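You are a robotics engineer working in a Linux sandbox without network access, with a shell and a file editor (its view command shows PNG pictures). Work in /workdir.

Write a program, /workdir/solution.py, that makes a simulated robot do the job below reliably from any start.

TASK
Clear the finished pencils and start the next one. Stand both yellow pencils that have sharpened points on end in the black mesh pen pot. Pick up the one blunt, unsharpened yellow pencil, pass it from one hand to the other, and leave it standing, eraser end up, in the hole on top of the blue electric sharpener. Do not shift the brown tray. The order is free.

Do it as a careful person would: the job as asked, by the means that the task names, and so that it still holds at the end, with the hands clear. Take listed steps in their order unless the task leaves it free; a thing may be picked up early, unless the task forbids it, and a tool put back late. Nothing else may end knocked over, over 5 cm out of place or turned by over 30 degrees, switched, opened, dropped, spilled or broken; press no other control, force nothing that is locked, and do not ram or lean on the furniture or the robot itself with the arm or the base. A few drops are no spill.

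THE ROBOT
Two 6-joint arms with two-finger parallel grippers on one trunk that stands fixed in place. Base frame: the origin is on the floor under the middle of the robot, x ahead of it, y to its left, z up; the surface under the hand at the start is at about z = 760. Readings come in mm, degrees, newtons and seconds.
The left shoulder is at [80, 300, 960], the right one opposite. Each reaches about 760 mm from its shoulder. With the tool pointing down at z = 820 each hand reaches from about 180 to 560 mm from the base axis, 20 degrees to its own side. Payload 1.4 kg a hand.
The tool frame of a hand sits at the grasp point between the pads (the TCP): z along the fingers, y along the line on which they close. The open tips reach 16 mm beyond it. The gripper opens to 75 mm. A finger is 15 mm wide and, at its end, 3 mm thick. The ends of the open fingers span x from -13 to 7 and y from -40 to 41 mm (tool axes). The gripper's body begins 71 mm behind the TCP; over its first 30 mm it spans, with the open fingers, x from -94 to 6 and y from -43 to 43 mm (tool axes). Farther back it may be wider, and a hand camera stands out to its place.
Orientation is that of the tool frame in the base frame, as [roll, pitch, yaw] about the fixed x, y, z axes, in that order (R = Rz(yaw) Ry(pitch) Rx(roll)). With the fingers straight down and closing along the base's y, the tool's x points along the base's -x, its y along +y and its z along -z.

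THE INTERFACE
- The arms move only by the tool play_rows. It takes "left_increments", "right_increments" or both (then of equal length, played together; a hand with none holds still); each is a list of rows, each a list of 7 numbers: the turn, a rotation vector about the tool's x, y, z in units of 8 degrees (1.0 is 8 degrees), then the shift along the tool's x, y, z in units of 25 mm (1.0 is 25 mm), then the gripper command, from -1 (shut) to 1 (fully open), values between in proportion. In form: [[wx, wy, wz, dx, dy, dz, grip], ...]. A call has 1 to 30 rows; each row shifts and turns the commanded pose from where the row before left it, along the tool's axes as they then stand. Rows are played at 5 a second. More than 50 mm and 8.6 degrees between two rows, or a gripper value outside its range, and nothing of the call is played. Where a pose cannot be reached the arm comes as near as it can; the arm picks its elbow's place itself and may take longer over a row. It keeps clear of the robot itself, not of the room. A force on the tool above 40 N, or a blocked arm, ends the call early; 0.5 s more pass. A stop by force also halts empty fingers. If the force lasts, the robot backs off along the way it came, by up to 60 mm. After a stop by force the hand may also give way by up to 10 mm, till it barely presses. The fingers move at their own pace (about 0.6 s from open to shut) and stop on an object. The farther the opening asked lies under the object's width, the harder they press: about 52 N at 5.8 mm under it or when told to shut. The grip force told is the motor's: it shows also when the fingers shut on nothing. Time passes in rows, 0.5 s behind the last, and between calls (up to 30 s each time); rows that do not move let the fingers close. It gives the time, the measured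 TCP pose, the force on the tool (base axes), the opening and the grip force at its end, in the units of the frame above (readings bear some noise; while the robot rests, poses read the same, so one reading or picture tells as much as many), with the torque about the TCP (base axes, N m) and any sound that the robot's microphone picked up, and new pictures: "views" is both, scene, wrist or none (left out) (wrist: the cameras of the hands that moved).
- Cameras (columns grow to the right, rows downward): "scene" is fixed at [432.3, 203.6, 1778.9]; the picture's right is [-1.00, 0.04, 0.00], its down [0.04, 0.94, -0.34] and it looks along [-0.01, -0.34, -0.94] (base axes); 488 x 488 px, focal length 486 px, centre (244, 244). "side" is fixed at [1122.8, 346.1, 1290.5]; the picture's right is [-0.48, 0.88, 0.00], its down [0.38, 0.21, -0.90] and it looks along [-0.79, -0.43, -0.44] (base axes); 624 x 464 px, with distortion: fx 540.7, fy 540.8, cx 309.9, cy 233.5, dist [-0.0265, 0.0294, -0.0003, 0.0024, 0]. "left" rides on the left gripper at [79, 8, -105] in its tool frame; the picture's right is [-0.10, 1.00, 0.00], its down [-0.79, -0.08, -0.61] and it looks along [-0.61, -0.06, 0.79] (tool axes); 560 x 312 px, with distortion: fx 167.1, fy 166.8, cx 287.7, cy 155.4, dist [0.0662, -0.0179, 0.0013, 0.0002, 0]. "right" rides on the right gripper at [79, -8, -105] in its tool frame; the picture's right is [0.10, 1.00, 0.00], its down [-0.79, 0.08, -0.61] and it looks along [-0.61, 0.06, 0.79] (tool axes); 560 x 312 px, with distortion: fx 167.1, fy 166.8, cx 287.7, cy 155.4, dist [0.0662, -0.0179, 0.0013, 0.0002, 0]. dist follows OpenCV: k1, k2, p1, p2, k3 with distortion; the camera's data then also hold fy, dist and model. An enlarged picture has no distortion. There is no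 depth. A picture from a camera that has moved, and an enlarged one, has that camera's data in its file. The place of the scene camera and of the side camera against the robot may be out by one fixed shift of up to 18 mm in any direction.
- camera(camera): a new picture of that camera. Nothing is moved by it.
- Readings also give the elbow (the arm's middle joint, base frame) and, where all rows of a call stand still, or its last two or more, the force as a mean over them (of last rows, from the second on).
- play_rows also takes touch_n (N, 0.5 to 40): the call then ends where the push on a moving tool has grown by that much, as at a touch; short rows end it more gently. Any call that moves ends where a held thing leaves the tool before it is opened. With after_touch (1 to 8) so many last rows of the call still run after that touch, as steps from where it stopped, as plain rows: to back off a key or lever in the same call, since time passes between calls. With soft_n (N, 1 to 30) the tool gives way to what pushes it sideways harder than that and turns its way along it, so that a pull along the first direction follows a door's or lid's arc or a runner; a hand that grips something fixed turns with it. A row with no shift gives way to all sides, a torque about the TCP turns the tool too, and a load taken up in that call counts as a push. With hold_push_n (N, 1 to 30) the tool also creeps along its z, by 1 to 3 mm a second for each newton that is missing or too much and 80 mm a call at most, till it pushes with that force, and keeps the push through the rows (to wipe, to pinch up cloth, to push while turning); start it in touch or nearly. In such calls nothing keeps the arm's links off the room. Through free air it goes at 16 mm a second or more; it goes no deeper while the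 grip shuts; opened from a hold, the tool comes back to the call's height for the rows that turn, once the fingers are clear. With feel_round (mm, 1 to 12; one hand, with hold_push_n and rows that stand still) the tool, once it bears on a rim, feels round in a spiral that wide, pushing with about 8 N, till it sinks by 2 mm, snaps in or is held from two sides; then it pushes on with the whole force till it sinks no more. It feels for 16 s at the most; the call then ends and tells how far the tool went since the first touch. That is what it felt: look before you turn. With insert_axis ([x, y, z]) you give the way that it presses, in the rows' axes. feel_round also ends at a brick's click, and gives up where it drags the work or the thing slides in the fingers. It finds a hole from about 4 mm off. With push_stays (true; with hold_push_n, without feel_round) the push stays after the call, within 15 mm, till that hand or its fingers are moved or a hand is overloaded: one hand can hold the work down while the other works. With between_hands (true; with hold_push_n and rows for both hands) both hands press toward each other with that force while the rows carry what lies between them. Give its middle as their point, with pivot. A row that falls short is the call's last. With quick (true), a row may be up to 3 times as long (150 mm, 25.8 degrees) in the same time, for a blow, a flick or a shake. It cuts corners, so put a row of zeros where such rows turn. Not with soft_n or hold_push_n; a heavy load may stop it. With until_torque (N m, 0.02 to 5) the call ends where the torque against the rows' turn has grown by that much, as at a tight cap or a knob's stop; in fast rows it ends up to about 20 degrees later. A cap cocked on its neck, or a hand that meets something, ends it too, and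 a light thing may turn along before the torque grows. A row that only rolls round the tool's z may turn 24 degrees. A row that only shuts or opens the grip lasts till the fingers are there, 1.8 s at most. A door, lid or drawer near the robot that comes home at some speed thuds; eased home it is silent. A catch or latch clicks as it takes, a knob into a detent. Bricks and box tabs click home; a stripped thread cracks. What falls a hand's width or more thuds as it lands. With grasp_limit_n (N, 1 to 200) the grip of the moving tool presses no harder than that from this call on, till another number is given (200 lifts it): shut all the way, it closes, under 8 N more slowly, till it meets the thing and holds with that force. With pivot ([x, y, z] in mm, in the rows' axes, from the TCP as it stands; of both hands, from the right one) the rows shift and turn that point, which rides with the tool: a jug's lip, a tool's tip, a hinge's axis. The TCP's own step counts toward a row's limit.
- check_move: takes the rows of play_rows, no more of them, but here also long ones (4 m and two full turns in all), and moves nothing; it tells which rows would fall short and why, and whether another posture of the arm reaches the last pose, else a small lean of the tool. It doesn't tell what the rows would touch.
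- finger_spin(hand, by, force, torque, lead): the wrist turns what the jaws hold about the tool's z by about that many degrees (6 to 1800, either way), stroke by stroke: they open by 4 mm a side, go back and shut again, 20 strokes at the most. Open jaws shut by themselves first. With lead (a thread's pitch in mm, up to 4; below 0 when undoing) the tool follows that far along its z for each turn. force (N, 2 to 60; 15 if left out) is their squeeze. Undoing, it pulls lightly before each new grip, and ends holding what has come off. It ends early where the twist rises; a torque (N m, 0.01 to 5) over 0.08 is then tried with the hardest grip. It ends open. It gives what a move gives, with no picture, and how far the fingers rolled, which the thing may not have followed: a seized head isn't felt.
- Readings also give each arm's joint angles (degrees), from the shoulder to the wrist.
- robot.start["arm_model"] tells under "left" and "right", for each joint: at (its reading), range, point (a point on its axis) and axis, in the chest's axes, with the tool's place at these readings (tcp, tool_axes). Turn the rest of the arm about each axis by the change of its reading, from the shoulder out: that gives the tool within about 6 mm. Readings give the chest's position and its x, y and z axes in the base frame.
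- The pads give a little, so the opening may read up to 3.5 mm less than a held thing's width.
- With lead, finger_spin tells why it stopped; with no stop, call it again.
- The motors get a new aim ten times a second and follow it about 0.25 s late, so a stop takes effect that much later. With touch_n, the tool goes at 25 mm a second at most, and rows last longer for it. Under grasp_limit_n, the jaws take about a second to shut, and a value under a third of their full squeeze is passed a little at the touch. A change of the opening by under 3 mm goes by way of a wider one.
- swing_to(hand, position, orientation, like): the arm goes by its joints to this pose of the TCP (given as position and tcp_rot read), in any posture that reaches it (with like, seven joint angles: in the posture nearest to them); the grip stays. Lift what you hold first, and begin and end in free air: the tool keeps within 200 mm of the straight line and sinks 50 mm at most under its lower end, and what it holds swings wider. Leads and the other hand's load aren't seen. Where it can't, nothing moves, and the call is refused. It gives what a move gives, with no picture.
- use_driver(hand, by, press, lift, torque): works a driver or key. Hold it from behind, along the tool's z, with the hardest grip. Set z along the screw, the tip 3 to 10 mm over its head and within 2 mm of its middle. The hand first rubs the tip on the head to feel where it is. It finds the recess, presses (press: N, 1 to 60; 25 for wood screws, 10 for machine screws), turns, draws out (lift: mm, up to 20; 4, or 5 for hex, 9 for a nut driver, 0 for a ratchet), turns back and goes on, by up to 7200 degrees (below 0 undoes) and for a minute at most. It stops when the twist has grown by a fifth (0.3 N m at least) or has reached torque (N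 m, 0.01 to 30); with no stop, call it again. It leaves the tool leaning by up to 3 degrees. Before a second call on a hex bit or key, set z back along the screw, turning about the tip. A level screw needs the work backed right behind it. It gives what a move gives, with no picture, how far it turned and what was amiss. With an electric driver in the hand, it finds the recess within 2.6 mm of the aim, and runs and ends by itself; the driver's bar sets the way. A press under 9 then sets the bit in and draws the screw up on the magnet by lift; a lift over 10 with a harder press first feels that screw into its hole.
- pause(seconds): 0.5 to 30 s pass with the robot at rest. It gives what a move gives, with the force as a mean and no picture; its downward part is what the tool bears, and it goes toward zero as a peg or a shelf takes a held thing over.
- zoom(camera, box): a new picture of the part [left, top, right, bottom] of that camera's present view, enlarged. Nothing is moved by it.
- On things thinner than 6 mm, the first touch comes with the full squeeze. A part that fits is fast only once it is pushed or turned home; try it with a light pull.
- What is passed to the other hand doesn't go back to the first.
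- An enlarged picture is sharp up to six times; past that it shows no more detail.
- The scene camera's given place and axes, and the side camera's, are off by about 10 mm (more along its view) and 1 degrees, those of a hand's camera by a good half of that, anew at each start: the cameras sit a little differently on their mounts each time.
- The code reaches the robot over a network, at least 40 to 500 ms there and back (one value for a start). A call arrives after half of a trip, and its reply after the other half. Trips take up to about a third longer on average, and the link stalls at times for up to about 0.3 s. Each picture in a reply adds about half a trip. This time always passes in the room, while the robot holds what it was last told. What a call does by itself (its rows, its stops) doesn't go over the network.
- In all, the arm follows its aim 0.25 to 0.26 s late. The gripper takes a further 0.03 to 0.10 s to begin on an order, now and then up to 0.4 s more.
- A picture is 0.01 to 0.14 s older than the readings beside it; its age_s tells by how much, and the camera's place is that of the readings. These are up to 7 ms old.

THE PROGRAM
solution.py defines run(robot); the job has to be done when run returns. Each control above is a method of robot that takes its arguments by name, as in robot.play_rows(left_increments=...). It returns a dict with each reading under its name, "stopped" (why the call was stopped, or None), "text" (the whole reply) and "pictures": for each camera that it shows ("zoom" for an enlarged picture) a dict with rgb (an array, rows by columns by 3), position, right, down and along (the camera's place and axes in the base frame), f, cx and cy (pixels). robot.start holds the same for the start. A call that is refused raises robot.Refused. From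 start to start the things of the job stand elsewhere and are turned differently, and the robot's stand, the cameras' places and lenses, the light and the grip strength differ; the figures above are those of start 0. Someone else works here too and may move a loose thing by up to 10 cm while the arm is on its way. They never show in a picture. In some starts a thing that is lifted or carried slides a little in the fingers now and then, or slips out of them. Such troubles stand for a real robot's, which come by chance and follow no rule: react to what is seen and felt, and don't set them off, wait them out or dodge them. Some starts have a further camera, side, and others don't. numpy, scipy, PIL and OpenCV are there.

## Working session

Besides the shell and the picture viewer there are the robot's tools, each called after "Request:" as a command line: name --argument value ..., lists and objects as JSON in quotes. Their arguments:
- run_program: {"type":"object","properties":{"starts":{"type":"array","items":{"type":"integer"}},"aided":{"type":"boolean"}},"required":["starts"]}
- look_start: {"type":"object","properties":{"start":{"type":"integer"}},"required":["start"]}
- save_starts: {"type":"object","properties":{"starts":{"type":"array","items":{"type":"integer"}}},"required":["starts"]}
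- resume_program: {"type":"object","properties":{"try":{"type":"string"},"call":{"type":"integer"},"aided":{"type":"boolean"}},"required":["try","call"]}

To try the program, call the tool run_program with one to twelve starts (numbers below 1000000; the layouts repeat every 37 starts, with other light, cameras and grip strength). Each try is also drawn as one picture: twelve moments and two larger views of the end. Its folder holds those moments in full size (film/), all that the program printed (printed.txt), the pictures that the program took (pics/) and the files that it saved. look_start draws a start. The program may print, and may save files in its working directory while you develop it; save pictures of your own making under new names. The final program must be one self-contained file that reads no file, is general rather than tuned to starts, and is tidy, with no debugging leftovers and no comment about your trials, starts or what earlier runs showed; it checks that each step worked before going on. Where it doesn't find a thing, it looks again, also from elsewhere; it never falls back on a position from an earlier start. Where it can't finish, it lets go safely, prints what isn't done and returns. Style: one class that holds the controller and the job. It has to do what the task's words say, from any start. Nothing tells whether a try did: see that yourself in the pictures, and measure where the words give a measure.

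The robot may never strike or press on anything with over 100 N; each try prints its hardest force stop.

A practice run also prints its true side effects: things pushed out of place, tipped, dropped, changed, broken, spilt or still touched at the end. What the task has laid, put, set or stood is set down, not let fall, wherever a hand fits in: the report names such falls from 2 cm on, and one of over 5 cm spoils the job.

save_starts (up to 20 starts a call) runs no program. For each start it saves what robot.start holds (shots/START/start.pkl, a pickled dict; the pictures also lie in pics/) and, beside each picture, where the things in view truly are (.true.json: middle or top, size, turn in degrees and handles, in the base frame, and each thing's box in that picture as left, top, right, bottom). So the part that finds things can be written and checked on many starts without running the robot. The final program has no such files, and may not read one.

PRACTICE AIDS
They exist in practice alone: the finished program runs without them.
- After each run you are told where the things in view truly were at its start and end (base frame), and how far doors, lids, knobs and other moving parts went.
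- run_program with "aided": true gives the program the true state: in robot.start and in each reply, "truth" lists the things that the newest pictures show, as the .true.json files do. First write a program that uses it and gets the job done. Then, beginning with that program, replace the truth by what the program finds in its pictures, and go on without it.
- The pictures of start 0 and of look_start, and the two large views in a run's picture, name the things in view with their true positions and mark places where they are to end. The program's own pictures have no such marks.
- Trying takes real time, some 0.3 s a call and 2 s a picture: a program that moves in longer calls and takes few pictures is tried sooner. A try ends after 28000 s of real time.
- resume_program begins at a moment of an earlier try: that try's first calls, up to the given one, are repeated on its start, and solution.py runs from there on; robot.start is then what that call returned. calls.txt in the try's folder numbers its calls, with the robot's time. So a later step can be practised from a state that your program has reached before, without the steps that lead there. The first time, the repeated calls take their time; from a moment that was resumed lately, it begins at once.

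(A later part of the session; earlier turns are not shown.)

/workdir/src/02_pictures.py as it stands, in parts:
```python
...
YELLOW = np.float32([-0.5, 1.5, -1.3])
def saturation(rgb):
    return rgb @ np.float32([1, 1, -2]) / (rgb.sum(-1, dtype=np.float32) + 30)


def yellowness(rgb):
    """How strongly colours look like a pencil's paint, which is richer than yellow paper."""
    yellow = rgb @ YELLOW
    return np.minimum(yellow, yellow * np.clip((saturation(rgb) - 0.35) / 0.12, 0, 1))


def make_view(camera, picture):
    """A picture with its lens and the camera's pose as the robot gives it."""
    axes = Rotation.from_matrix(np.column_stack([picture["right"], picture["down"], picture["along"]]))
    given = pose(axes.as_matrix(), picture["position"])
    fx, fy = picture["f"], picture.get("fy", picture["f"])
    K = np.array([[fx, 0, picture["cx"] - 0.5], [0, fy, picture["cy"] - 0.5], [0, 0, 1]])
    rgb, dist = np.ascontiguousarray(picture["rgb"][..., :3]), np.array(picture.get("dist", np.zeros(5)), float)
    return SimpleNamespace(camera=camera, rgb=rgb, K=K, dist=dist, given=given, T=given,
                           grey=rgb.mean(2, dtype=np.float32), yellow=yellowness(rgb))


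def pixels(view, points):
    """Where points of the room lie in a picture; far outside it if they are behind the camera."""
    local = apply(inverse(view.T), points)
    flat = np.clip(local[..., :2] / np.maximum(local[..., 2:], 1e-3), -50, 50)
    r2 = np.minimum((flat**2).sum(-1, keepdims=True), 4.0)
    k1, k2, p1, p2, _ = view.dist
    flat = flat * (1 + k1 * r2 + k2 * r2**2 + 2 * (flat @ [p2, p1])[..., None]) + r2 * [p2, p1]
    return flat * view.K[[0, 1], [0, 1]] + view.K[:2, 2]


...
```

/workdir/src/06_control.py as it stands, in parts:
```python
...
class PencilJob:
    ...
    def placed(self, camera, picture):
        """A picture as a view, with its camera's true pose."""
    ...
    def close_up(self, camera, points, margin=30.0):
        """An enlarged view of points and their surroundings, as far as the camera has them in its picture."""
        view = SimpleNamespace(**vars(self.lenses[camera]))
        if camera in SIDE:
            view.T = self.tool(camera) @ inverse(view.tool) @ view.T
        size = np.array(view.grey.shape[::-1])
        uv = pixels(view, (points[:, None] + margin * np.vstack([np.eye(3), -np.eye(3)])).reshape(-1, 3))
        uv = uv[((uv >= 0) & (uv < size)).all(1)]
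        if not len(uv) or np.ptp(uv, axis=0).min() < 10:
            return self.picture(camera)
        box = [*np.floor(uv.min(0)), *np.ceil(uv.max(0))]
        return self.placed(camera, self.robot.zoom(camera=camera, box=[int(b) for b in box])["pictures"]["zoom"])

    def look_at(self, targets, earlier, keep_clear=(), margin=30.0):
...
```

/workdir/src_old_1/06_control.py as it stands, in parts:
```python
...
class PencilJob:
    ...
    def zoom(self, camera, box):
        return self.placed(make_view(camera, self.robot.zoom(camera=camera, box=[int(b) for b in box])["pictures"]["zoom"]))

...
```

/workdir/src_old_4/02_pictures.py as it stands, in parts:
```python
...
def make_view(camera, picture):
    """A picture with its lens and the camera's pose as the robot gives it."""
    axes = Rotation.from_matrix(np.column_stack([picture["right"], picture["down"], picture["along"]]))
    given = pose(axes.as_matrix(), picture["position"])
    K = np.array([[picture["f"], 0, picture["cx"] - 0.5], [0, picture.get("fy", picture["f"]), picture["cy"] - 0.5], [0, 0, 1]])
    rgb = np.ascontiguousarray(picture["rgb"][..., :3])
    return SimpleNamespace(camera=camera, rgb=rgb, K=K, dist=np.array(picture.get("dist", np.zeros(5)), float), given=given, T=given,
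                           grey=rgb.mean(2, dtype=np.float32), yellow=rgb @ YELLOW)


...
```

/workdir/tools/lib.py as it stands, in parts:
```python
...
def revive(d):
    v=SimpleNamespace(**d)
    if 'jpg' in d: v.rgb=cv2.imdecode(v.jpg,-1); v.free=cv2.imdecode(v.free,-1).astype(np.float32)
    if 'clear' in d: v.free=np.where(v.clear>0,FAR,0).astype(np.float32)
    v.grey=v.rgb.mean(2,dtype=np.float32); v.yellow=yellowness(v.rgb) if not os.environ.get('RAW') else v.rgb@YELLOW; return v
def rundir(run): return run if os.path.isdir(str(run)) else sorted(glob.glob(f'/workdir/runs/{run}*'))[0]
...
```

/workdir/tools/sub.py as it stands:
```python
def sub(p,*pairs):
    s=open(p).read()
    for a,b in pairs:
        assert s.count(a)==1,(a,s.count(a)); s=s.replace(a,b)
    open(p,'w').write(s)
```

```bash
cd /workdir && cat src/06_control.py | sed -n 330,620p; cat dev/debug.py; cat build.sh
```

```text
        self.check_pot(len(self.potted))
        if self.seated is not None:
            self.check_sharpener()
        self.find_lying(scene, others)
        if self.missing():
            views = self.look_from_above()
            for view in views:
                self.find_lying(view, [other for other in views if other is not view])
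        if self.missing():
            self.park(*SIDE)
            self.check_pot(len(self.potted) + 1)
        if self.missing() and self.seated is None and self.taker:
            self.check_sharpener()
        self.park(*SIDE)

    def look_from_above(self):
        """Hand views of the whole desk, from those postures of the tour that can be reached."""
        views = []
        for hand in SIDE:
            self.park(*SIDE)
            for q in mirrored(hand, TOUR[1::2]):
                free = arm_clearance(self.arms[hand], self.room(), forward(self.arms[hand], q)) > ROUTE_MARGIN
                if free and self.try_travel(hand, q):
                    views.append(self.picture(hand))
        return views

    def measure_grip(self, views):
        """Sets the held pencil's grip right by views of it; returns its ends, or None if they don't show it."""
        held, tool = self.held, self.tool(self.held.hand)
        ends = held_pencil([hiding(view, self.resting()) for view in views], tool, self.held_ends(), held.blunt)
        if ends is not None:
            held.grip = inverse(tool) @ frame(direction(ends), (tool @ held.grip)[:3, 1], ends[1])
        return ends

    def confirm(self, shape, name, keep_clear):
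        """The pot's rim or the sharpener's panel, set right by new views while the pencil is at it."""
        def find(views):
            found, share = fit_outline(views, shape, SHIFT_ONLY)
            return found if share > 0.3 else None

        targets = np.vstack([shape[:3], outline(shape, 8)[0], shape[:3] + Z])
        views = [self.close_up(camera, targets) for camera in ("scene", OTHER[self.held.hand])]
        if (found := self.search(find, targets, views, 0, keep_clear=keep_clear)) is None:
            raise RuntimeError(f"the {name} is no longer where it was seen")
        return found

    # ------------------------------------------------------------ choosing

    def grip_uses(self, blunt):
        """For each hand, how well each grip of the table serves the pencil's next step."""
        room, grips = self.room(), make_grip(GRIP_AT, GRIP_TILT, GRIP_FLIP, 7.0)

        def rate(plan, wanted):
            return {hand: np.array([plan(arm, grip)[1] if want else -np.inf for grip, want in zip(grips, wanted)])
                    for hand, arm in self.arms.items()}

        if not blunt:
            frames = pot_frames(self.pot[:3], self.potted)
            return rate(lambda arm, grip: plan_potting(arm, room, grip, *frames, 200), GRIP_AT > 110)
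        seating = rate(lambda arm, grip: plan_seating(arm, room, grip, self.sharpener[:3]), GRIP_AT > 60)
        apart = np.abs(GRIP_AT[:, None] - GRIP_AT) >= HANDS_APART
        uses = {hand: np.where(apart, seating[OTHER[hand]], -np.inf).max(1) for hand in SIDE}
        if self.taker:
            return {self.taker: seating[self.taker], OTHER[self.taker]: uses[OTHER[self.taker]] - 40}
        return uses

    def choose_pick(self, pencil):
        """The best grasp; and the spots where the pencil may be laid first, if no grasp serves its next step well."""
        room, uses = self.room(without=pencil), self.grip_uses(pencil.blunt)
        picks = [pick for hand in SIDE for pick in possible_picks(self.arms[hand], room, pencil.ends, not pencil.blunt)]
        choices = [(pick.merit + uses[pick.hand][pick.index], pick, None) for pick in picks]
        if max((choice[0] for choice in choices), default=-np.inf) < 4 - 10 * self.times_laid:
            spots = laying_spots(self.arms, room, uses, not pencil.blunt)
            for pick in sorted(picks, key=lambda pick: 0.03 * abs(GRIP_AT[pick.index] - 95) - pick.merit)[:12]:
                detour = 70 if pencil.blunt and self.taker == OTHER[pick.hand] else 22
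                laying = plan_laying(self.arms[pick.hand], room, pick.grip, *spots)[1]
                choices.append((pick.merit + laying - detour, pick, spots))
        merit, *choice = max(choices, key=lambda choice: choice[0], default=[-np.inf])
        return choice if merit > -np.inf else None

    def choose_pencil(self):
        """The next pencil, with its grasp and spots; the blunt one comes last, as it will stand in the way."""
        for pencil in sorted(self.lying, key=lambda pencil: (pencil.blunt, pencil.ends[:, 2].max())):
            if choice := self.choose_pick(pencil):
                return pencil, *choice
        raise RuntimeError("a pencil lies where no hand can grasp it" if self.lying else "a pencil is not to be seen")

    # --------------------------------------------------------------- steps

    def pick_up(self):
        pencil, pick, spots = self.choose_pencil()
        self.idle_rounds = 0
        hand, arm, flat = pick.hand, self.arms[pick.hand], lies_flat(pencil.ends)
        self.travel(hand, hover(arm, lying_frame(pick.ends) @ pick.roll @ inverse(pick.grip)))
        views = [self.close_up(camera, points_along(pick.ends, 12)) for camera in (hand, "scene")]
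        ends = follow_pencil(views, pick.ends, pencil.blunt, (8, 8, 0.3 if flat else 1.0), 10.0, with_end=False)
        self.lying = [other for other in self.lying if other is not pencil]
        if ends is None or norm(ends - pick.ends).max() > 10:
            raise RuntimeError("the pencil is no longer where it was seen")
        grasp = lying_frame(ends) @ pick.roll @ inverse(pick.grip)
        way = unit((grasp - hover(arm, grasp))[:3, 3])
        self.way_out[hand] = hover(arm, grasp)
        self.line(hand, hover(arm, grasp, 24), 8.0)
        self.glide(hand, shifted(grasp, 4 * flat * way), way, 2.5)
        self.set_opening(hand, 0.0)
        if not self.grips_pencil(hand):
            raise RuntimeError("the fingers missed the pencil")
        self.held = SimpleNamespace(hand=hand, grip=pick.grip, blunt=pencil.blunt, spots=spots)
        if pencil.blunt and hand != self.taker:
            self.taker = None
        if flat:
            clear = plan_drawing_out(arm, self.room(), self.tool(hand), ends)
            self.line(hand, shifted(self.tool(hand), 5 * Z))
            self.line(hand, clear, 6.0)
            self.way_out[hand] = hover(arm, clear, 55)
        self.withdraw(hand)

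    def sweep(self, poses):
        """The room that the carrying arm needs at these poses."""
        arm = self.arms[self.held.hand]
        return [arm_cloud(arm, joints_for(arm, T), OPENING) for T in poses]

    def bring(self, plan):
        """Carries the pencil to the first pose of a plan, until pictures show that it sits in the fingers as planned.

        Returns the plan's poses, set right for the measured grip; or None if there is no plan for that grip.
        """
        held = self.held
        for _ in range(4):
            self.park(OTHER[held.hand])
            planned = held.grip
            if (poses := plan(planned)) is None:
                return None
            self.travel(held.hand, poses[0])
            targets = points_along(self.held_ends(), 12)
            views = [self.close_up("scene", targets, 60)]
            if self.search(self.measure_grip, targets, views, 1, keep_clear=self.sweep(poses), margin=50) is None:
                raise RuntimeError("the held pencil is not to be seen")
            if norm(apply(held.grip, SHAFT) - apply(planned, SHAFT)).max() < 8:
                return [T @ planned @ inverse(held.grip) for T in poses]
        raise RuntimeError("the pencil keeps sliding in the fingers")

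    def lay_down(self):
        """Lays the held pencil on free desk, where it can be grasped in a way that serves better."""
        held, room = self.held, self.room()
        spots = held.spots or laying_spots(self.arms, room, self.grip_uses(held.blunt), not held.blunt)
        if (poses := self.bring(lambda grip: plan_laying(self.arms[held.hand], room, grip, *spots)[0])) is None:
            raise RuntimeError("there is no place to lay the pencil")
        over, down = poses
        self.way_out[held.hand] = over
        self.line(held.hand, shifted(down, 10 * Z), 8.0)
        self.glide(held.hand, down, -Z, 2.5)
        ends = self.held_ends() * [1, 1, 0] + (DESK + PENCIL_RADIUS) * Z
        self.lying.append(SimpleNamespace(ends=ends, blunt=held.blunt))
        self.times_laid += 1
        self.release(held.hand, over)

    def put_in_pot(self):
        hand, room, frames = self.held.hand, self.room(), pot_frames(self.pot[:3], self.potted)
        if (poses := self.bring(lambda grip: plan_potting(self.arms[hand], room, grip, *frames)[0])) is None:
            return self.lay_down()
        pot = self.confirm(self.pot, "pot", self.sweep(poses))
        over, down, back = shifted(np.array(poses), (pot - self.pot)[:3] * [1, 1, 0])
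        self.way_out[hand] = over
        self.line(hand, over)
        self.line(hand, down, 6.0)
        self.confirm(pot, "pot", self.sweep(poses))
        self.obstacles.append(disc(pot, 100, DESK + PENCIL_LENGTH))
        self.potted.append(self.held_ends())
        self.times_laid = 0
        self.release(hand, back)

    def hand_over(self):
        """Passes the held pencil to the other hand, in a grip that suits the sharpener."""
        held, room = self.held, self.room()
        giver, taker = held.hand, OTHER[held.hand]
        grips = make_grip(GRIP_AT, GRIP_TILT, GRIP_FLIP, GRIP_DEPTH)
        merits = np.array([plan_seating(self.arms[taker], room, grip, self.sharpener[:3])[1] for grip in grips])
        meeting = SimpleNamespace()

        def plan(grip):
            apart = np.abs(GRIP_AT - (grip[:3, 3] - PAD) @ grip[:3, 0])
            merit = merits + 0.2 * np.minimum(apart, HANDS_APART) - tilt_cost(False)
            for k in best_first(np.where(apart > HANDS_APART - 15, merit, -np.inf), 6):
                if found := plan_meeting(self.arms[giver], self.arms[taker], room, grip, grips[k]):
                    meeting.grip, meeting.roll = grips[k], spin(X, found[1])
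                    return [found[0]]
            return None

        def take_pose(back):
            return backed(self.tool(giver) @ held.grip @ meeting.roll @ inverse(meeting.grip), back)

        if self.bring(plan) is None:
            return self.lay_down()
        self.travel(taker, take_pose(60))
        expected = self.held_ends()
        ends = self.measure_grip([self.close_up(camera, points_along(expected, 12)) for camera in ("scene", *SIDE)])
        if ends is None or norm(ends - expected).max() > 10:
            raise RuntimeError("the held pencil is no longer where it was seen")
        self.way_out[taker] = take_pose(60)
        self.line(taker, take_pose(28), 8.0)
        self.glide(taker, take_pose(0), take_pose(0)[:3, 2], 3.0)
        self.set_opening(taker, 0.0)
        if not self.grips_pencil(taker):
            raise RuntimeError("the second hand missed the pencil")
        del self.way_out[taker]
        held.hand, held.grip, self.taker = taker, meeting.grip, taker
        self.way_out[giver] = backed(self.tool(giver), 60)
        self.withdraw(giver)

    def put_in_sharpener(self):
        held, room, hole = self.held, self.room(), self.sharpener[:3]
        hand = held.hand
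        if (poses := self.bring(lambda grip: plan_seating(self.arms[hand], room, grip, hole)[0])) is None:
            return self.lay_down()
        across, keep_clear = (poses[0] @ held.grip)[:3, 1], self.sweep(poses)

        def upright(point):
            return frame(-Z, across, point) @ inverse(held.grip)

        def find_hole(views):
            panel, share = fit_outline(views, self.sharpener, SHIFT_ONLY, 3.0)
            return panel[:3] if len(views) > 1 and share > 0.5 and self.measure_grip(views) is not None else None

        targets = np.vstack([hole, ring_points(hole, 45, 6), hole + np.outer(np.linspace(20, 90, 5), Z)])
        for attempt, miss in enumerate(HOLE_OFFSETS):
            self.line(hand, upright(hole + 16 * Z), 4.0)
            if attempt % 3 == 0:
                hole = self.search(find_hole, targets, [], keep_clear=keep_clear, margin=15)
                if hole is None or angle_between(direction(self.held_ends()), -Z) > 5:
                    raise RuntimeError("pencil and sharpener are no longer as they were seen")
            self.way_out[hand] = upright(hole + miss + 25 * Z)
            if self.glide(hand, upright(hole + miss - 11 * Z), -Z, 1.8):
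                self.steer(hand, upright(self.held_ends()[1] * [1, 1, 0] + (hole[2] - HOLE_DEPTH + 6) * Z), 2.0)
                if self.held_ends()[1, 2] < hole[2] - HOLE_DEPTH + 13:
                    self.confirm(self.sharpener, "sharpener", keep_clear)
                    self.seated = self.held_ends()
                    return self.release(hand, backed(self.tool(hand), 55))
            self.line(hand, shifted(self.tool(hand), (hole[2] + 25 - self.held_ends()[1, 2]) * Z), 4.0)
        raise RuntimeError("the pencil does not go into the sharpener")

    def next_step(self):
        """Takes one pencil a stage further."""
        if self.held is None:
            self.idle_rounds += 1
            self.pick_up()
        if self.held.spots:
            self.lay_down()
        elif not self.held.blunt:
            self.put_in_pot()
        else:
            if self.held.hand != self.taker:
                self.hand_over()
            if self.held is not None:
                self.put_in_sharpener()

    def left_to_do(self):
        return (["a sharpened pencil is not in the pot"] * (2 - len(self.potted))
                + ["the blunt pencil is not in the sharpener"] * (self.seated is None))

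    def attempt(self, step):
        """Runs a step and tells whether it worked."""
        try:
            step()
        except (RuntimeError, self.robot.Refused) as trouble:
            print(f"Trouble: {trouble}.")
            return False
        return True

    def run(self):
        if any(self.attempt(self.calibrate) for _ in range(2)):
            for _ in range(ROUNDS):
                if self.attempt(self.look_round):
                    if not self.left_to_do() or self.idle_rounds == 2:
                        break
                    self.attempt(self.next_step)
        for hand in SIDE:
            self.attempt(lambda: self.withdraw(hand))
        if self.held is not None:
            self.attempt(self.lay_down)
        self.attempt(lambda: self.park(*SIDE))
        print("Not done: " + "; ".join(self.left_to_do()) + "." if self.left_to_do() else "Done.")


def run(robot):
    PencilJob(robot).run()


# ================= development only
import pickle, time, functools, traceback, os
np.set_printoptions(suppress=True, linewidth=190, precision=1)
T0 = time.time()
def say(*a): print(*[np.round(x,1) if isinstance(x,(float,np.floating)) else x for x in a], flush=True)
def pdesc(g):
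    return f"at{(g[:3,3]-PAD)@g[:3,0]:.1f} ang{np.degrees(np.arctan2(g[2,0],g[0,0])):.1f} y{apply(g,SHAFT)[:,1]} dep{(g[:3,3]-PAD)@g[:3,2]:.1f}"
class Spy:
    def __init__(s, robot): s.robot=robot; s.start=robot.start; s.Refused=robot.Refused; s.n=0; s.pics=0; s.last=robot.start
    def __getattr__(s, name):
        f=getattr(s.robot,name)
        def g(**k):
            s.n+=1; r=f(**k); s.pics+=len(r.get('pictures') or {}); s.last=r
            if r.get('stopped') or 'sound' in r and r['sound']: say('   !!',s.n,name,r.get('stopped'),r.get('sound'),r['text'][:160].replace('\n',' '))
            return r
        return g
class Dev(PencilJob):
    def stamp(s): return f"[c{s.robot.n} p{s.robot.pics} t{s.now['t']:.0f} r{time.time()-T0:.0f}]"
    def placed(s,camera,picture):
        v=super().placed(camera,picture); v.id=s.robot.pics
        if s.lenses:
            d={k:x for k,x in vars(v).items() if k not in('grey','yellow','rgb','free')}
            d['jpg']=cv2.imencode('.png',v.rgb)[1]; d['free']=cv2.imencode('.png',np.clip(v.free,0,6e4).astype(np.uint16))[1]
            os.makedirs('v',exist_ok=True); pickle.dump(d,open(f'v/{v.id}.pkl','wb'))
        return v
    def snapshot(s):
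        d={k:x for k,x in vars(s).items() if k not in('robot','now','tour_views','lenses','obstacles')}
        d['lenses']={c:{k:x for k,x in vars(v).items() if k not in('grey','yellow')} for c,v in s.lenses.items()}
        d['obstacles']=[(m.astype(np.float16),t) for m,t in s.obstacles]; d['n']=s.robot.n; d['pics']=s.robot.pics
        import zlib; open(f's{s.robot.n}.pkl','wb').write(zlib.compress(pickle.dumps(d),1))
    def restore(s,path):
        import zlib; d=pickle.loads(zlib.decompress(open(path,'rb').read())); s.robot.n=d.pop('n'); s.robot.pics=d.pop('pics')
        for v in d['lenses'].values(): v['grey']=v['rgb'].mean(2,dtype=np.float32); v['yellow']=v['grey']
        d['lenses']={c:SimpleNamespace(**v) for c,v in d['lenses'].items()}; d['obstacles']=[(m.astype(np.float32),t) for m,t in d['obstacles']]
        vars(s).update(d)
    def miss(s,hand,T):
        A=s.tool(hand); return f"miss {A[:3,3]-T[:3,3]} {norm(turn_vector(A[:3,:3]@T[:3,:3].T)):.1f}deg F{np.array(s.now[hand+'_force'])}"
    def try_travel(s,hand,goal):
        r=super().try_travel(hand,goal)
        if not r: say('   no route',hand,s.joints(hand),goal)
        return r
    def play(s,hand,path):
        super().play(hand,path); T=forward(s.arms[hand],path[-1]); A=s.tool(hand)
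        e=norm(A[:3,3]-T[:3,3]),norm(turn_vector(A[:3,:3]@T[:3,:3].T)); MISSES.append(e)
        if e[0]>9 or e[1]>2.5: say('   play off',s.robot.n,hand,s.miss(hand,T),path[-1],'elbow min',path[:,2].min(),s.now['text'][:60].replace('\n',' '))
    def check_pot(s,k):
        super().check_pot(k); say('   potted',s.robot.pics,*[(e-s.pot[:3]).ravel().round().astype(int).tolist() for e in s.potted])
    def check_sharpener(s):
        super().check_sharpener(); say('   seated',s.robot.pics,s.seated is not None)
    def line(s,hand,goal,step=15.):
        super().line(hand,goal,step)
        if step==6 and VERBOSE and goal[2,3]>800: say('   line',hand[0],goal[:3,3],s.miss(hand,goal))
    def glide(s,hand,goal,way,step):
        n=s.robot.n; r=super().glide(hand,goal,way,step)
        if VERBOSE: say('   glide',hand[0],r,s.robot.n-n,s.miss(hand,goal),'lead',(s.aim[hand]-s.read_pose(hand))[:3,3]@way)
        return r
    def set_opening(s,hand,w):
        super().set_opening(hand,w)
        if w==0 and VERBOSE: say('   shut',hand[0],s.now[hand+'_grip_width'],s.now[hand+'_finger_force'])
    def measure_grip(s,views):
        g=s.held.grip; pickle.dump(([v.id for v in views],s.tool(s.held.hand),s.held_ends(),s.held.blunt,s.resting()),open(f'v/g{s.robot.n}.pkl','wb')); r=super().measure_grip(views)
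        say('   grip',[v.id for v in views],pdesc(g),'->',pdesc(s.held.grip) if r is not None else None); return r
    def confirm(s,shape,*a):
        r=super().confirm(shape,*a); say('   confirm',s.robot.pics,(r-shape)[:3]); return r
    def choose_pick(s,pencil):
        r=super().choose_pick(pencil)
        if not r: say('   no pick',pencil.ends); return r
        p=r[0]; say('   pick',p.hand,pdesc(p.grip),'roll',turn_vector(p.roll[:3,:3])[0],'merit',p.merit,p.ends[1].round(),'relocate' if r[1] else ''); return r
    def look_round(s):
        super().look_round()
        say('   pot',s.pot[[0,1,2,6]],'shp',s.sharpener[:4],'potted',len(s.potted),'lying',*[('B' if p.blunt else 'S')+str(p.ends.ravel().round().astype(int).tolist()) for p in s.lying])
VERBOSE=True; MISSES=[]
def _wrap(name):
    f=getattr(Dev,name)
    def g(s,*a,**k):
        say(s.stamp(),name)
        if s.lenses and not s.tour_views: s.snapshot()
        return f(s,*a,**k)
    setattr(Dev,name,g)
for _n in ('calibrate','look_round','pick_up','lay_down','put_in_pot','hand_over','put_in_sharpener'): _wrap(_n)
def run(robot):
    import sys
    out=sys.stdout; sys.stdout=open('log.txt','w')
    job=Dev(Spy(robot))
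    try: job.run(); say(job.stamp(),'misses',np.percentile(MISSES,[50,90],axis=0).ravel())
    except Exception: traceback.print_exc(file=sys.stdout); raise
    finally:
        sys.stdout.close(); sys.stdout=out
        print(*[l[:150] for l in open('log.txt') if l.startswith(('Trouble','Done','Not done'))],job.stamp(),sep='')
#!/bin/bash
cd /workdir; cat src/0*.py "$@" > solution.py; python3 -m py_compile solution.py && python3 -m pyflakes solution.py 2>/dev/null; wc -l solution.py
```

```bash
cd /workdir && cat tools/t2.py; echo ------; cat tools/t19.py; echo ------; cat tools/t23.py; ls runs | tail -30
```

```text
exec(open('/workdir/tools/lib.py').read())
for s in DATA:
    log,E,tr=load(f'runs/006_start{s}'); W=[v for t,v in log if t=='survey']; Zs=[v for t,v in log if t.startswith('zoom') and 'sharpened' in t and v.camera=='scene']
    t0=time.time(); st=yellow_stripes(W[0]); print('==',s,len(st),end=' ')
    for e in st:
        k=np.argmin([norm(e.mean(0)-p.mean(0)) for n,p in true_pencils(tr)]); n,p=true_pencils(tr)[k]
        r=lying_pencil(Zs[k],e,W[1:])
        if r is None: print(n[:5],None,end=' '); continue
        pp=paint_of(r.ends,r.blunt)
        print(n[:5],int(r.blunt),round(direction(r.ends)@direction(p)),(r.ends-p).mean(0) ,f'{goes_on([Zs[k]],pp):.2f} {goes_on([Zs[k]],pp[::-1]):.2f}',end=' | ')
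    print(round(time.time()-t0))
------
exec(open('/workdir/tools/lib.py').read())
import re
src=open('/workdir/src/04_finding.py').read(); f=src[src.index('def potted_pencils'):src.index('def seated_pencil')]
exec(f.replace("        found.append(","        SC.append(scores.max()); found.append(").replace("    return found","    SC.append(scores.max()); return found").replace('len(found) < 2','len(found) < 3'))
for d in sorted(sum([glob.glob(f'/workdir/runs/{r}*') for r in sys.argv[1:]],[])):
    if not os.path.exists(d+'/log.txt'): continue
    L=open(d+'/log.txt').read().split('\n'); out=[]; last=None
    for i,l in enumerate(L):
        if m:=re.match(r'   potted (\d+)(.*)',l):
            n=m[2].count('[')
            p=next((x for x in L[i:] if x.startswith('   pot [')),None)
            if p is None: continue
            rim=np.array(p[8:p.index(']')].split(),float)[:3]
            k=int(m[1]); v=V(d,k); ids=[k]
            if v.camera=='scene' and n==last: continue
            last=n
            while v.camera!='scene': ids.insert(0,ids[0]-1); v=V(d,ids[0])
            for k in ids:
                v=V(d,k); SC=[]; r=potted_pencils(v,rim)
                out.append(f"{k}{v.camera[0]}:{n}>{len(r)}"+('!' if len(r)!=n else '')+'('+' '.join(f'{x:.2f}' for x in SC)+')')
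    print(d[-12:],*out,flush=True)
------
src=open('/workdir/tools/g.py').read(); exec(src[:src.index("if __name__")])
def gate(v,lo=0.33,w=0.12):
    s=v.rgb@np.float32([1,1,-2])/(3*v.grey+30)
    return SimpleNamespace(**vars(v)|dict(yellow=np.minimum(v.yellow,v.yellow*np.clip((s-lo)/w,0,1))))
def tl(vs,e,blunt):
    out=[]
    for v in vs:
        t=trace_paint(v,paint_of(e,blunt),4.)
        out.append(v.camera[0]+('-' if t is None else f'{length(t[0]):.0f}'+"'"*sum(t[1])))
    return '/'.join(out)
def dd(tool,ends,e):
    if e is None: return 'None'
    return f'{angle_between(direction(e),direction(ends)):.1f}d {norm(e-ends)[1]:.1f}'
if __name__=='__main__':
  for d in sorted(sum([glob.glob(f'/workdir/runs/{r}*') for r in sys.argv[1:]],[])):
    if not os.path.exists(d+'/log.txt'): continue
    for ids,tool,ends,blunt,oth in grips(d):
        vs=[hiding(V(d,k),others(d,ids[0]) if oth is None else oth) for k in ids]; gs=[gate(v) for v in vs]
        a,b=held_pencil(vs,tool,ends,blunt),held_pencil(gs,tool,ends,blunt)
        if (a is None)!=(b is None) or (a is not None and norm(a-b).max()>2):
            print(d[-12:],ids[-1],dd(tool,ends,a),tl(vs,ends if a is None else a,blunt),'=>',dd(tool,ends,b),tl(gs,ends if b is None else b,blunt),flush=True)
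019_start132
019_start133
019_start134
019_start135
019_start136
019_start137
019_start138
019_start139
019_start140
019_start141
019_start142
019_start143
020_start131
020_start145
020_start146
020_start147
020_start149
020_start150
021_start151
021_start152
021_start153
021_start154
021_start155
021_start156
021_start157
021_start158
021_start159
021_start160
021_start161
021_start183
```

```bash
cd /workdir && python3 - <<'E'
exec(open('/workdir/tools/sub.py').read())
sub('src/02_pictures.py',
('''def yellowness(rgb):
    """How strongly colours look like a pencil's paint, which is richer than yellow paper."""
    yellow = rgb @ YELLOW
    return np.minimum(yellow, yellow * np.clip((saturation(rgb) - 0.35) / 0.12, 0, 1))


''',''),
('yellow=yellowness(rgb))','yellow=rgb @ YELLOW)'),
('''def pixels(view, points):''','''def without_paper(view):
    """An enlarged view in which only rich yellow counts: a pencil's paint, but not the paler yellow of paper."""
    rich = np.clip((saturation(view.rgb) - 0.35) / 0.12, 0, 1)
    return SimpleNamespace(**vars(view) | dict(yellow=np.minimum(view.yellow, view.yellow * rich)))


def pixels(view, points):'''))
sub('src/06_control.py',
('''        box = [*np.floor(uv.min(0)), *np.ceil(uv.max(0))]
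        return self.placed(camera, self.robot.zoom(camera=camera, box=[int(b) for b in box])["pictures"]["zoom"])
''','''        box = [int(side) for side in (*np.floor(uv.min(0)), *np.ceil(uv.max(0)))]
        return without_paper(self.placed(camera, self.robot.zoom(camera=camera, box=box)["pictures"]["zoom"]))
'''))
sub('tools/lib.py',
("v.yellow=yellowness(v.rgb) if not os.environ.get('RAW') else v.rgb@YELLOW; return v","v.yellow=v.rgb@YELLOW; full=v.dist.any() or (v.camera=='scene' and v.K[0,0]<560); return v if full or os.environ.get('RAW') else without_paper(v)"))
E
export OMP_NUM_THREADS=1; (python3 tools/t2.py > /tmp/t2.txt 2>&1 &) ; timeout 560 python3 tools/t19.py 021 020 2>&1 | cut -c1-400; cat /tmp/t2.txt
```

```text
020_start131 40s:0>0(-0.00) 59s:1>1(0.34 0.00) 88s:2>2(0.33 0.32 0.00)
020_start145 40s:0>0(-0.00) 59s:1>1(0.34 0.00) 75s:2>2(0.34 0.17 0.00)
020_start146 40s:0>0(-0.00) 59s:1>1(0.20 0.00) 86s:1>2!(0.20 0.08 0.00) 87l:1>1(0.12 0.01) 88r:1>2!(0.32 0.15 0.00) 89l:1>1(0.16 0.01) 90l:1>1(0.11 0.00) 113s:1>2!(0.20 0.08 0.00) 114l:1>1(0.13 0.02) 115r:1>2!(0.32 0.16 0.00) 116l:1>1(0.15 0.03) 117l:1>1(0.11 0.00) 169s:1>2!(0.20 0.08 0.00) 170l:1>2!(0.15 0.05 0.00) 171r:1>2!(0.32 0.16 0.01) 172l:1>1(0.17 0.03) 173l:1>1(0.11 0.01) 212s:1>2!(0.20 0
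020_start147 40s:0>0(-0.00) 59s:1>1(0.16 0.00) 86s:2>2(0.16 0.09 0.00) 87l:2>2(0.26 0.08 0.00) 106s:2>2(0.16 0.09 0.00) 107l:2>2(0.26 0.07 0.01)
020_start149 40s:0>0(-0.00) 60s:1>1(0.23 0.00) 87s:2>2(0.24 0.15 0.00)
020_start150 40s:0>0(-0.00) 60s:1>1(0.34 0.00) 87s:2>2(0.34 0.32 0.00)
021_start151 40s:0>0(-0.00) 73s:1>1(0.34 0.00) 89s:2>2(0.34 0.07 0.00)
021_start152 40s:0>0(-0.00) 60s:1>1(0.35 0.00) 87s:2>2(0.35 0.29 0.00)
021_start153 40s:0>0(-0.00) 59s:1>1(0.34 0.00) 74s:2>2(0.30 0.22 0.00)
021_start154 40s:0>0(-0.00) 60s:1>1(0.30 0.00) 76s:2>2(0.28 0.18 0.00)
021_start155 40s:0>0(-0.00) 59s:1>1(0.22 0.00) 87s:2>2(0.22 0.13 0.00)
021_start156 40s:0>0(-0.00) 73s:1>1(0.35 0.00) 100s:2>2(0.35 0.35 0.01)
021_start157 40s:0>0(-0.00) 74s:1>1(0.35 0.00) 102s:2>2(0.34 0.34 0.00)
021_start158 40s:0>0(-0.00) 59s:1>1(0.33 0.00) 88s:2>2(0.32 0.31 0.00)
021_start159 40s:0>0(-0.00) 73s:1>1(0.23 0.00) 101s:2>2(0.23 0.17 0.00)
021_start160 40s:0>0(-0.00) 60s:1>1(0.24 0.00) 76s:2>2(0.32 0.21 0.00)
021_start161 40s:0>0(-0.00) 59s:1>1(0.35 0.00) 87s:2>2(0.34 0.33 0.00)
021_start183 40s:0>0(-0.00) 59s:1>1(0.24 0.00) 86s:2>2(0.23 0.08 0.00)
== 2 3 unsha 1 1 [-2.2  4.5 -0.5] 0.01 0.61 | sharp 0 -1 [ 1.1  4.4 -1.3] 0.24 0.53 | sharp 0 1 [ 0.8  2.1 -0.3] 0.14 0.18 | 5
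== 6 3 unsha 1 1 [-7.5 -6.1  1.1] 0.01 0.57 | sharp 0 -1 [-2.8 -6.   0.8] 0.21 0.56 | sharp 0 1 [-5.  -4.2 -0.3] 0.08 0.14 | 4
== 10 3 unsha 1 1 [-0.7  1.9  2.8] 0.00 0.44 | sharp 0 -1 [2.9 1.7 2.2] 0.12 0.50 | sharp 0 -1 [ 0.8  2.2 -0.3] 0.06 0.26 | 4
== 11 3 unsha 1 1 [-7.3  2.1  3.2] 0.02 0.54 | sharp 0 -1 [-2.7  2.6  3.3] 0.10 0.50 | sharp 0 -1 [-2.7  1.8 -0.3] 0.04 0.67 | 4
== 16 3 unsha 1 1 [-6.  -0.8  5.3] 0.00 0.55 | sharp 0 -1 [-1.7 -0.7  4.7] 0.11 0.54 | sharp 0 -1 [-2.  -2.5  3.5] 0.06 0.20 | 5
== 22 3 unsha 1 1 [-5.7  2.5  2.2] 0.01 0.59 | sharp 0 -1 [-2.   2.5  1.8] 0.21 0.59 | sharp 0 -1 [-3.5  1.6 -0.3] 0.13 0.64 | 5
== 23 3 unsha 1 1 [-4.5  1.9  3. ] 0.01 0.60 | sharp 0 -1 [-0.4  2.1  3. ] 0.31 0.58 | sharp 0 -1 [-0.3  1.9  2.5] 0.09 0.18 | 6
== 31 3 unsha 1 1 [-2.4 -0.2  4.7] 0.01 0.59 | sharp 0 -1 [0.8 0.2 4.4] 0.22 0.60 | sharp 0 -1 [ 1.1 -0.2  2.8] 0.12 0.24 | 5
```

```bash
cd /workdir && ./build.sh dev/debug.py; df -h /workdir | tail -1; du -sh runs
```

```text
1939 solution.py
/dev/vda        252G  6.8G   75G   9% /
5.2G	runs
```

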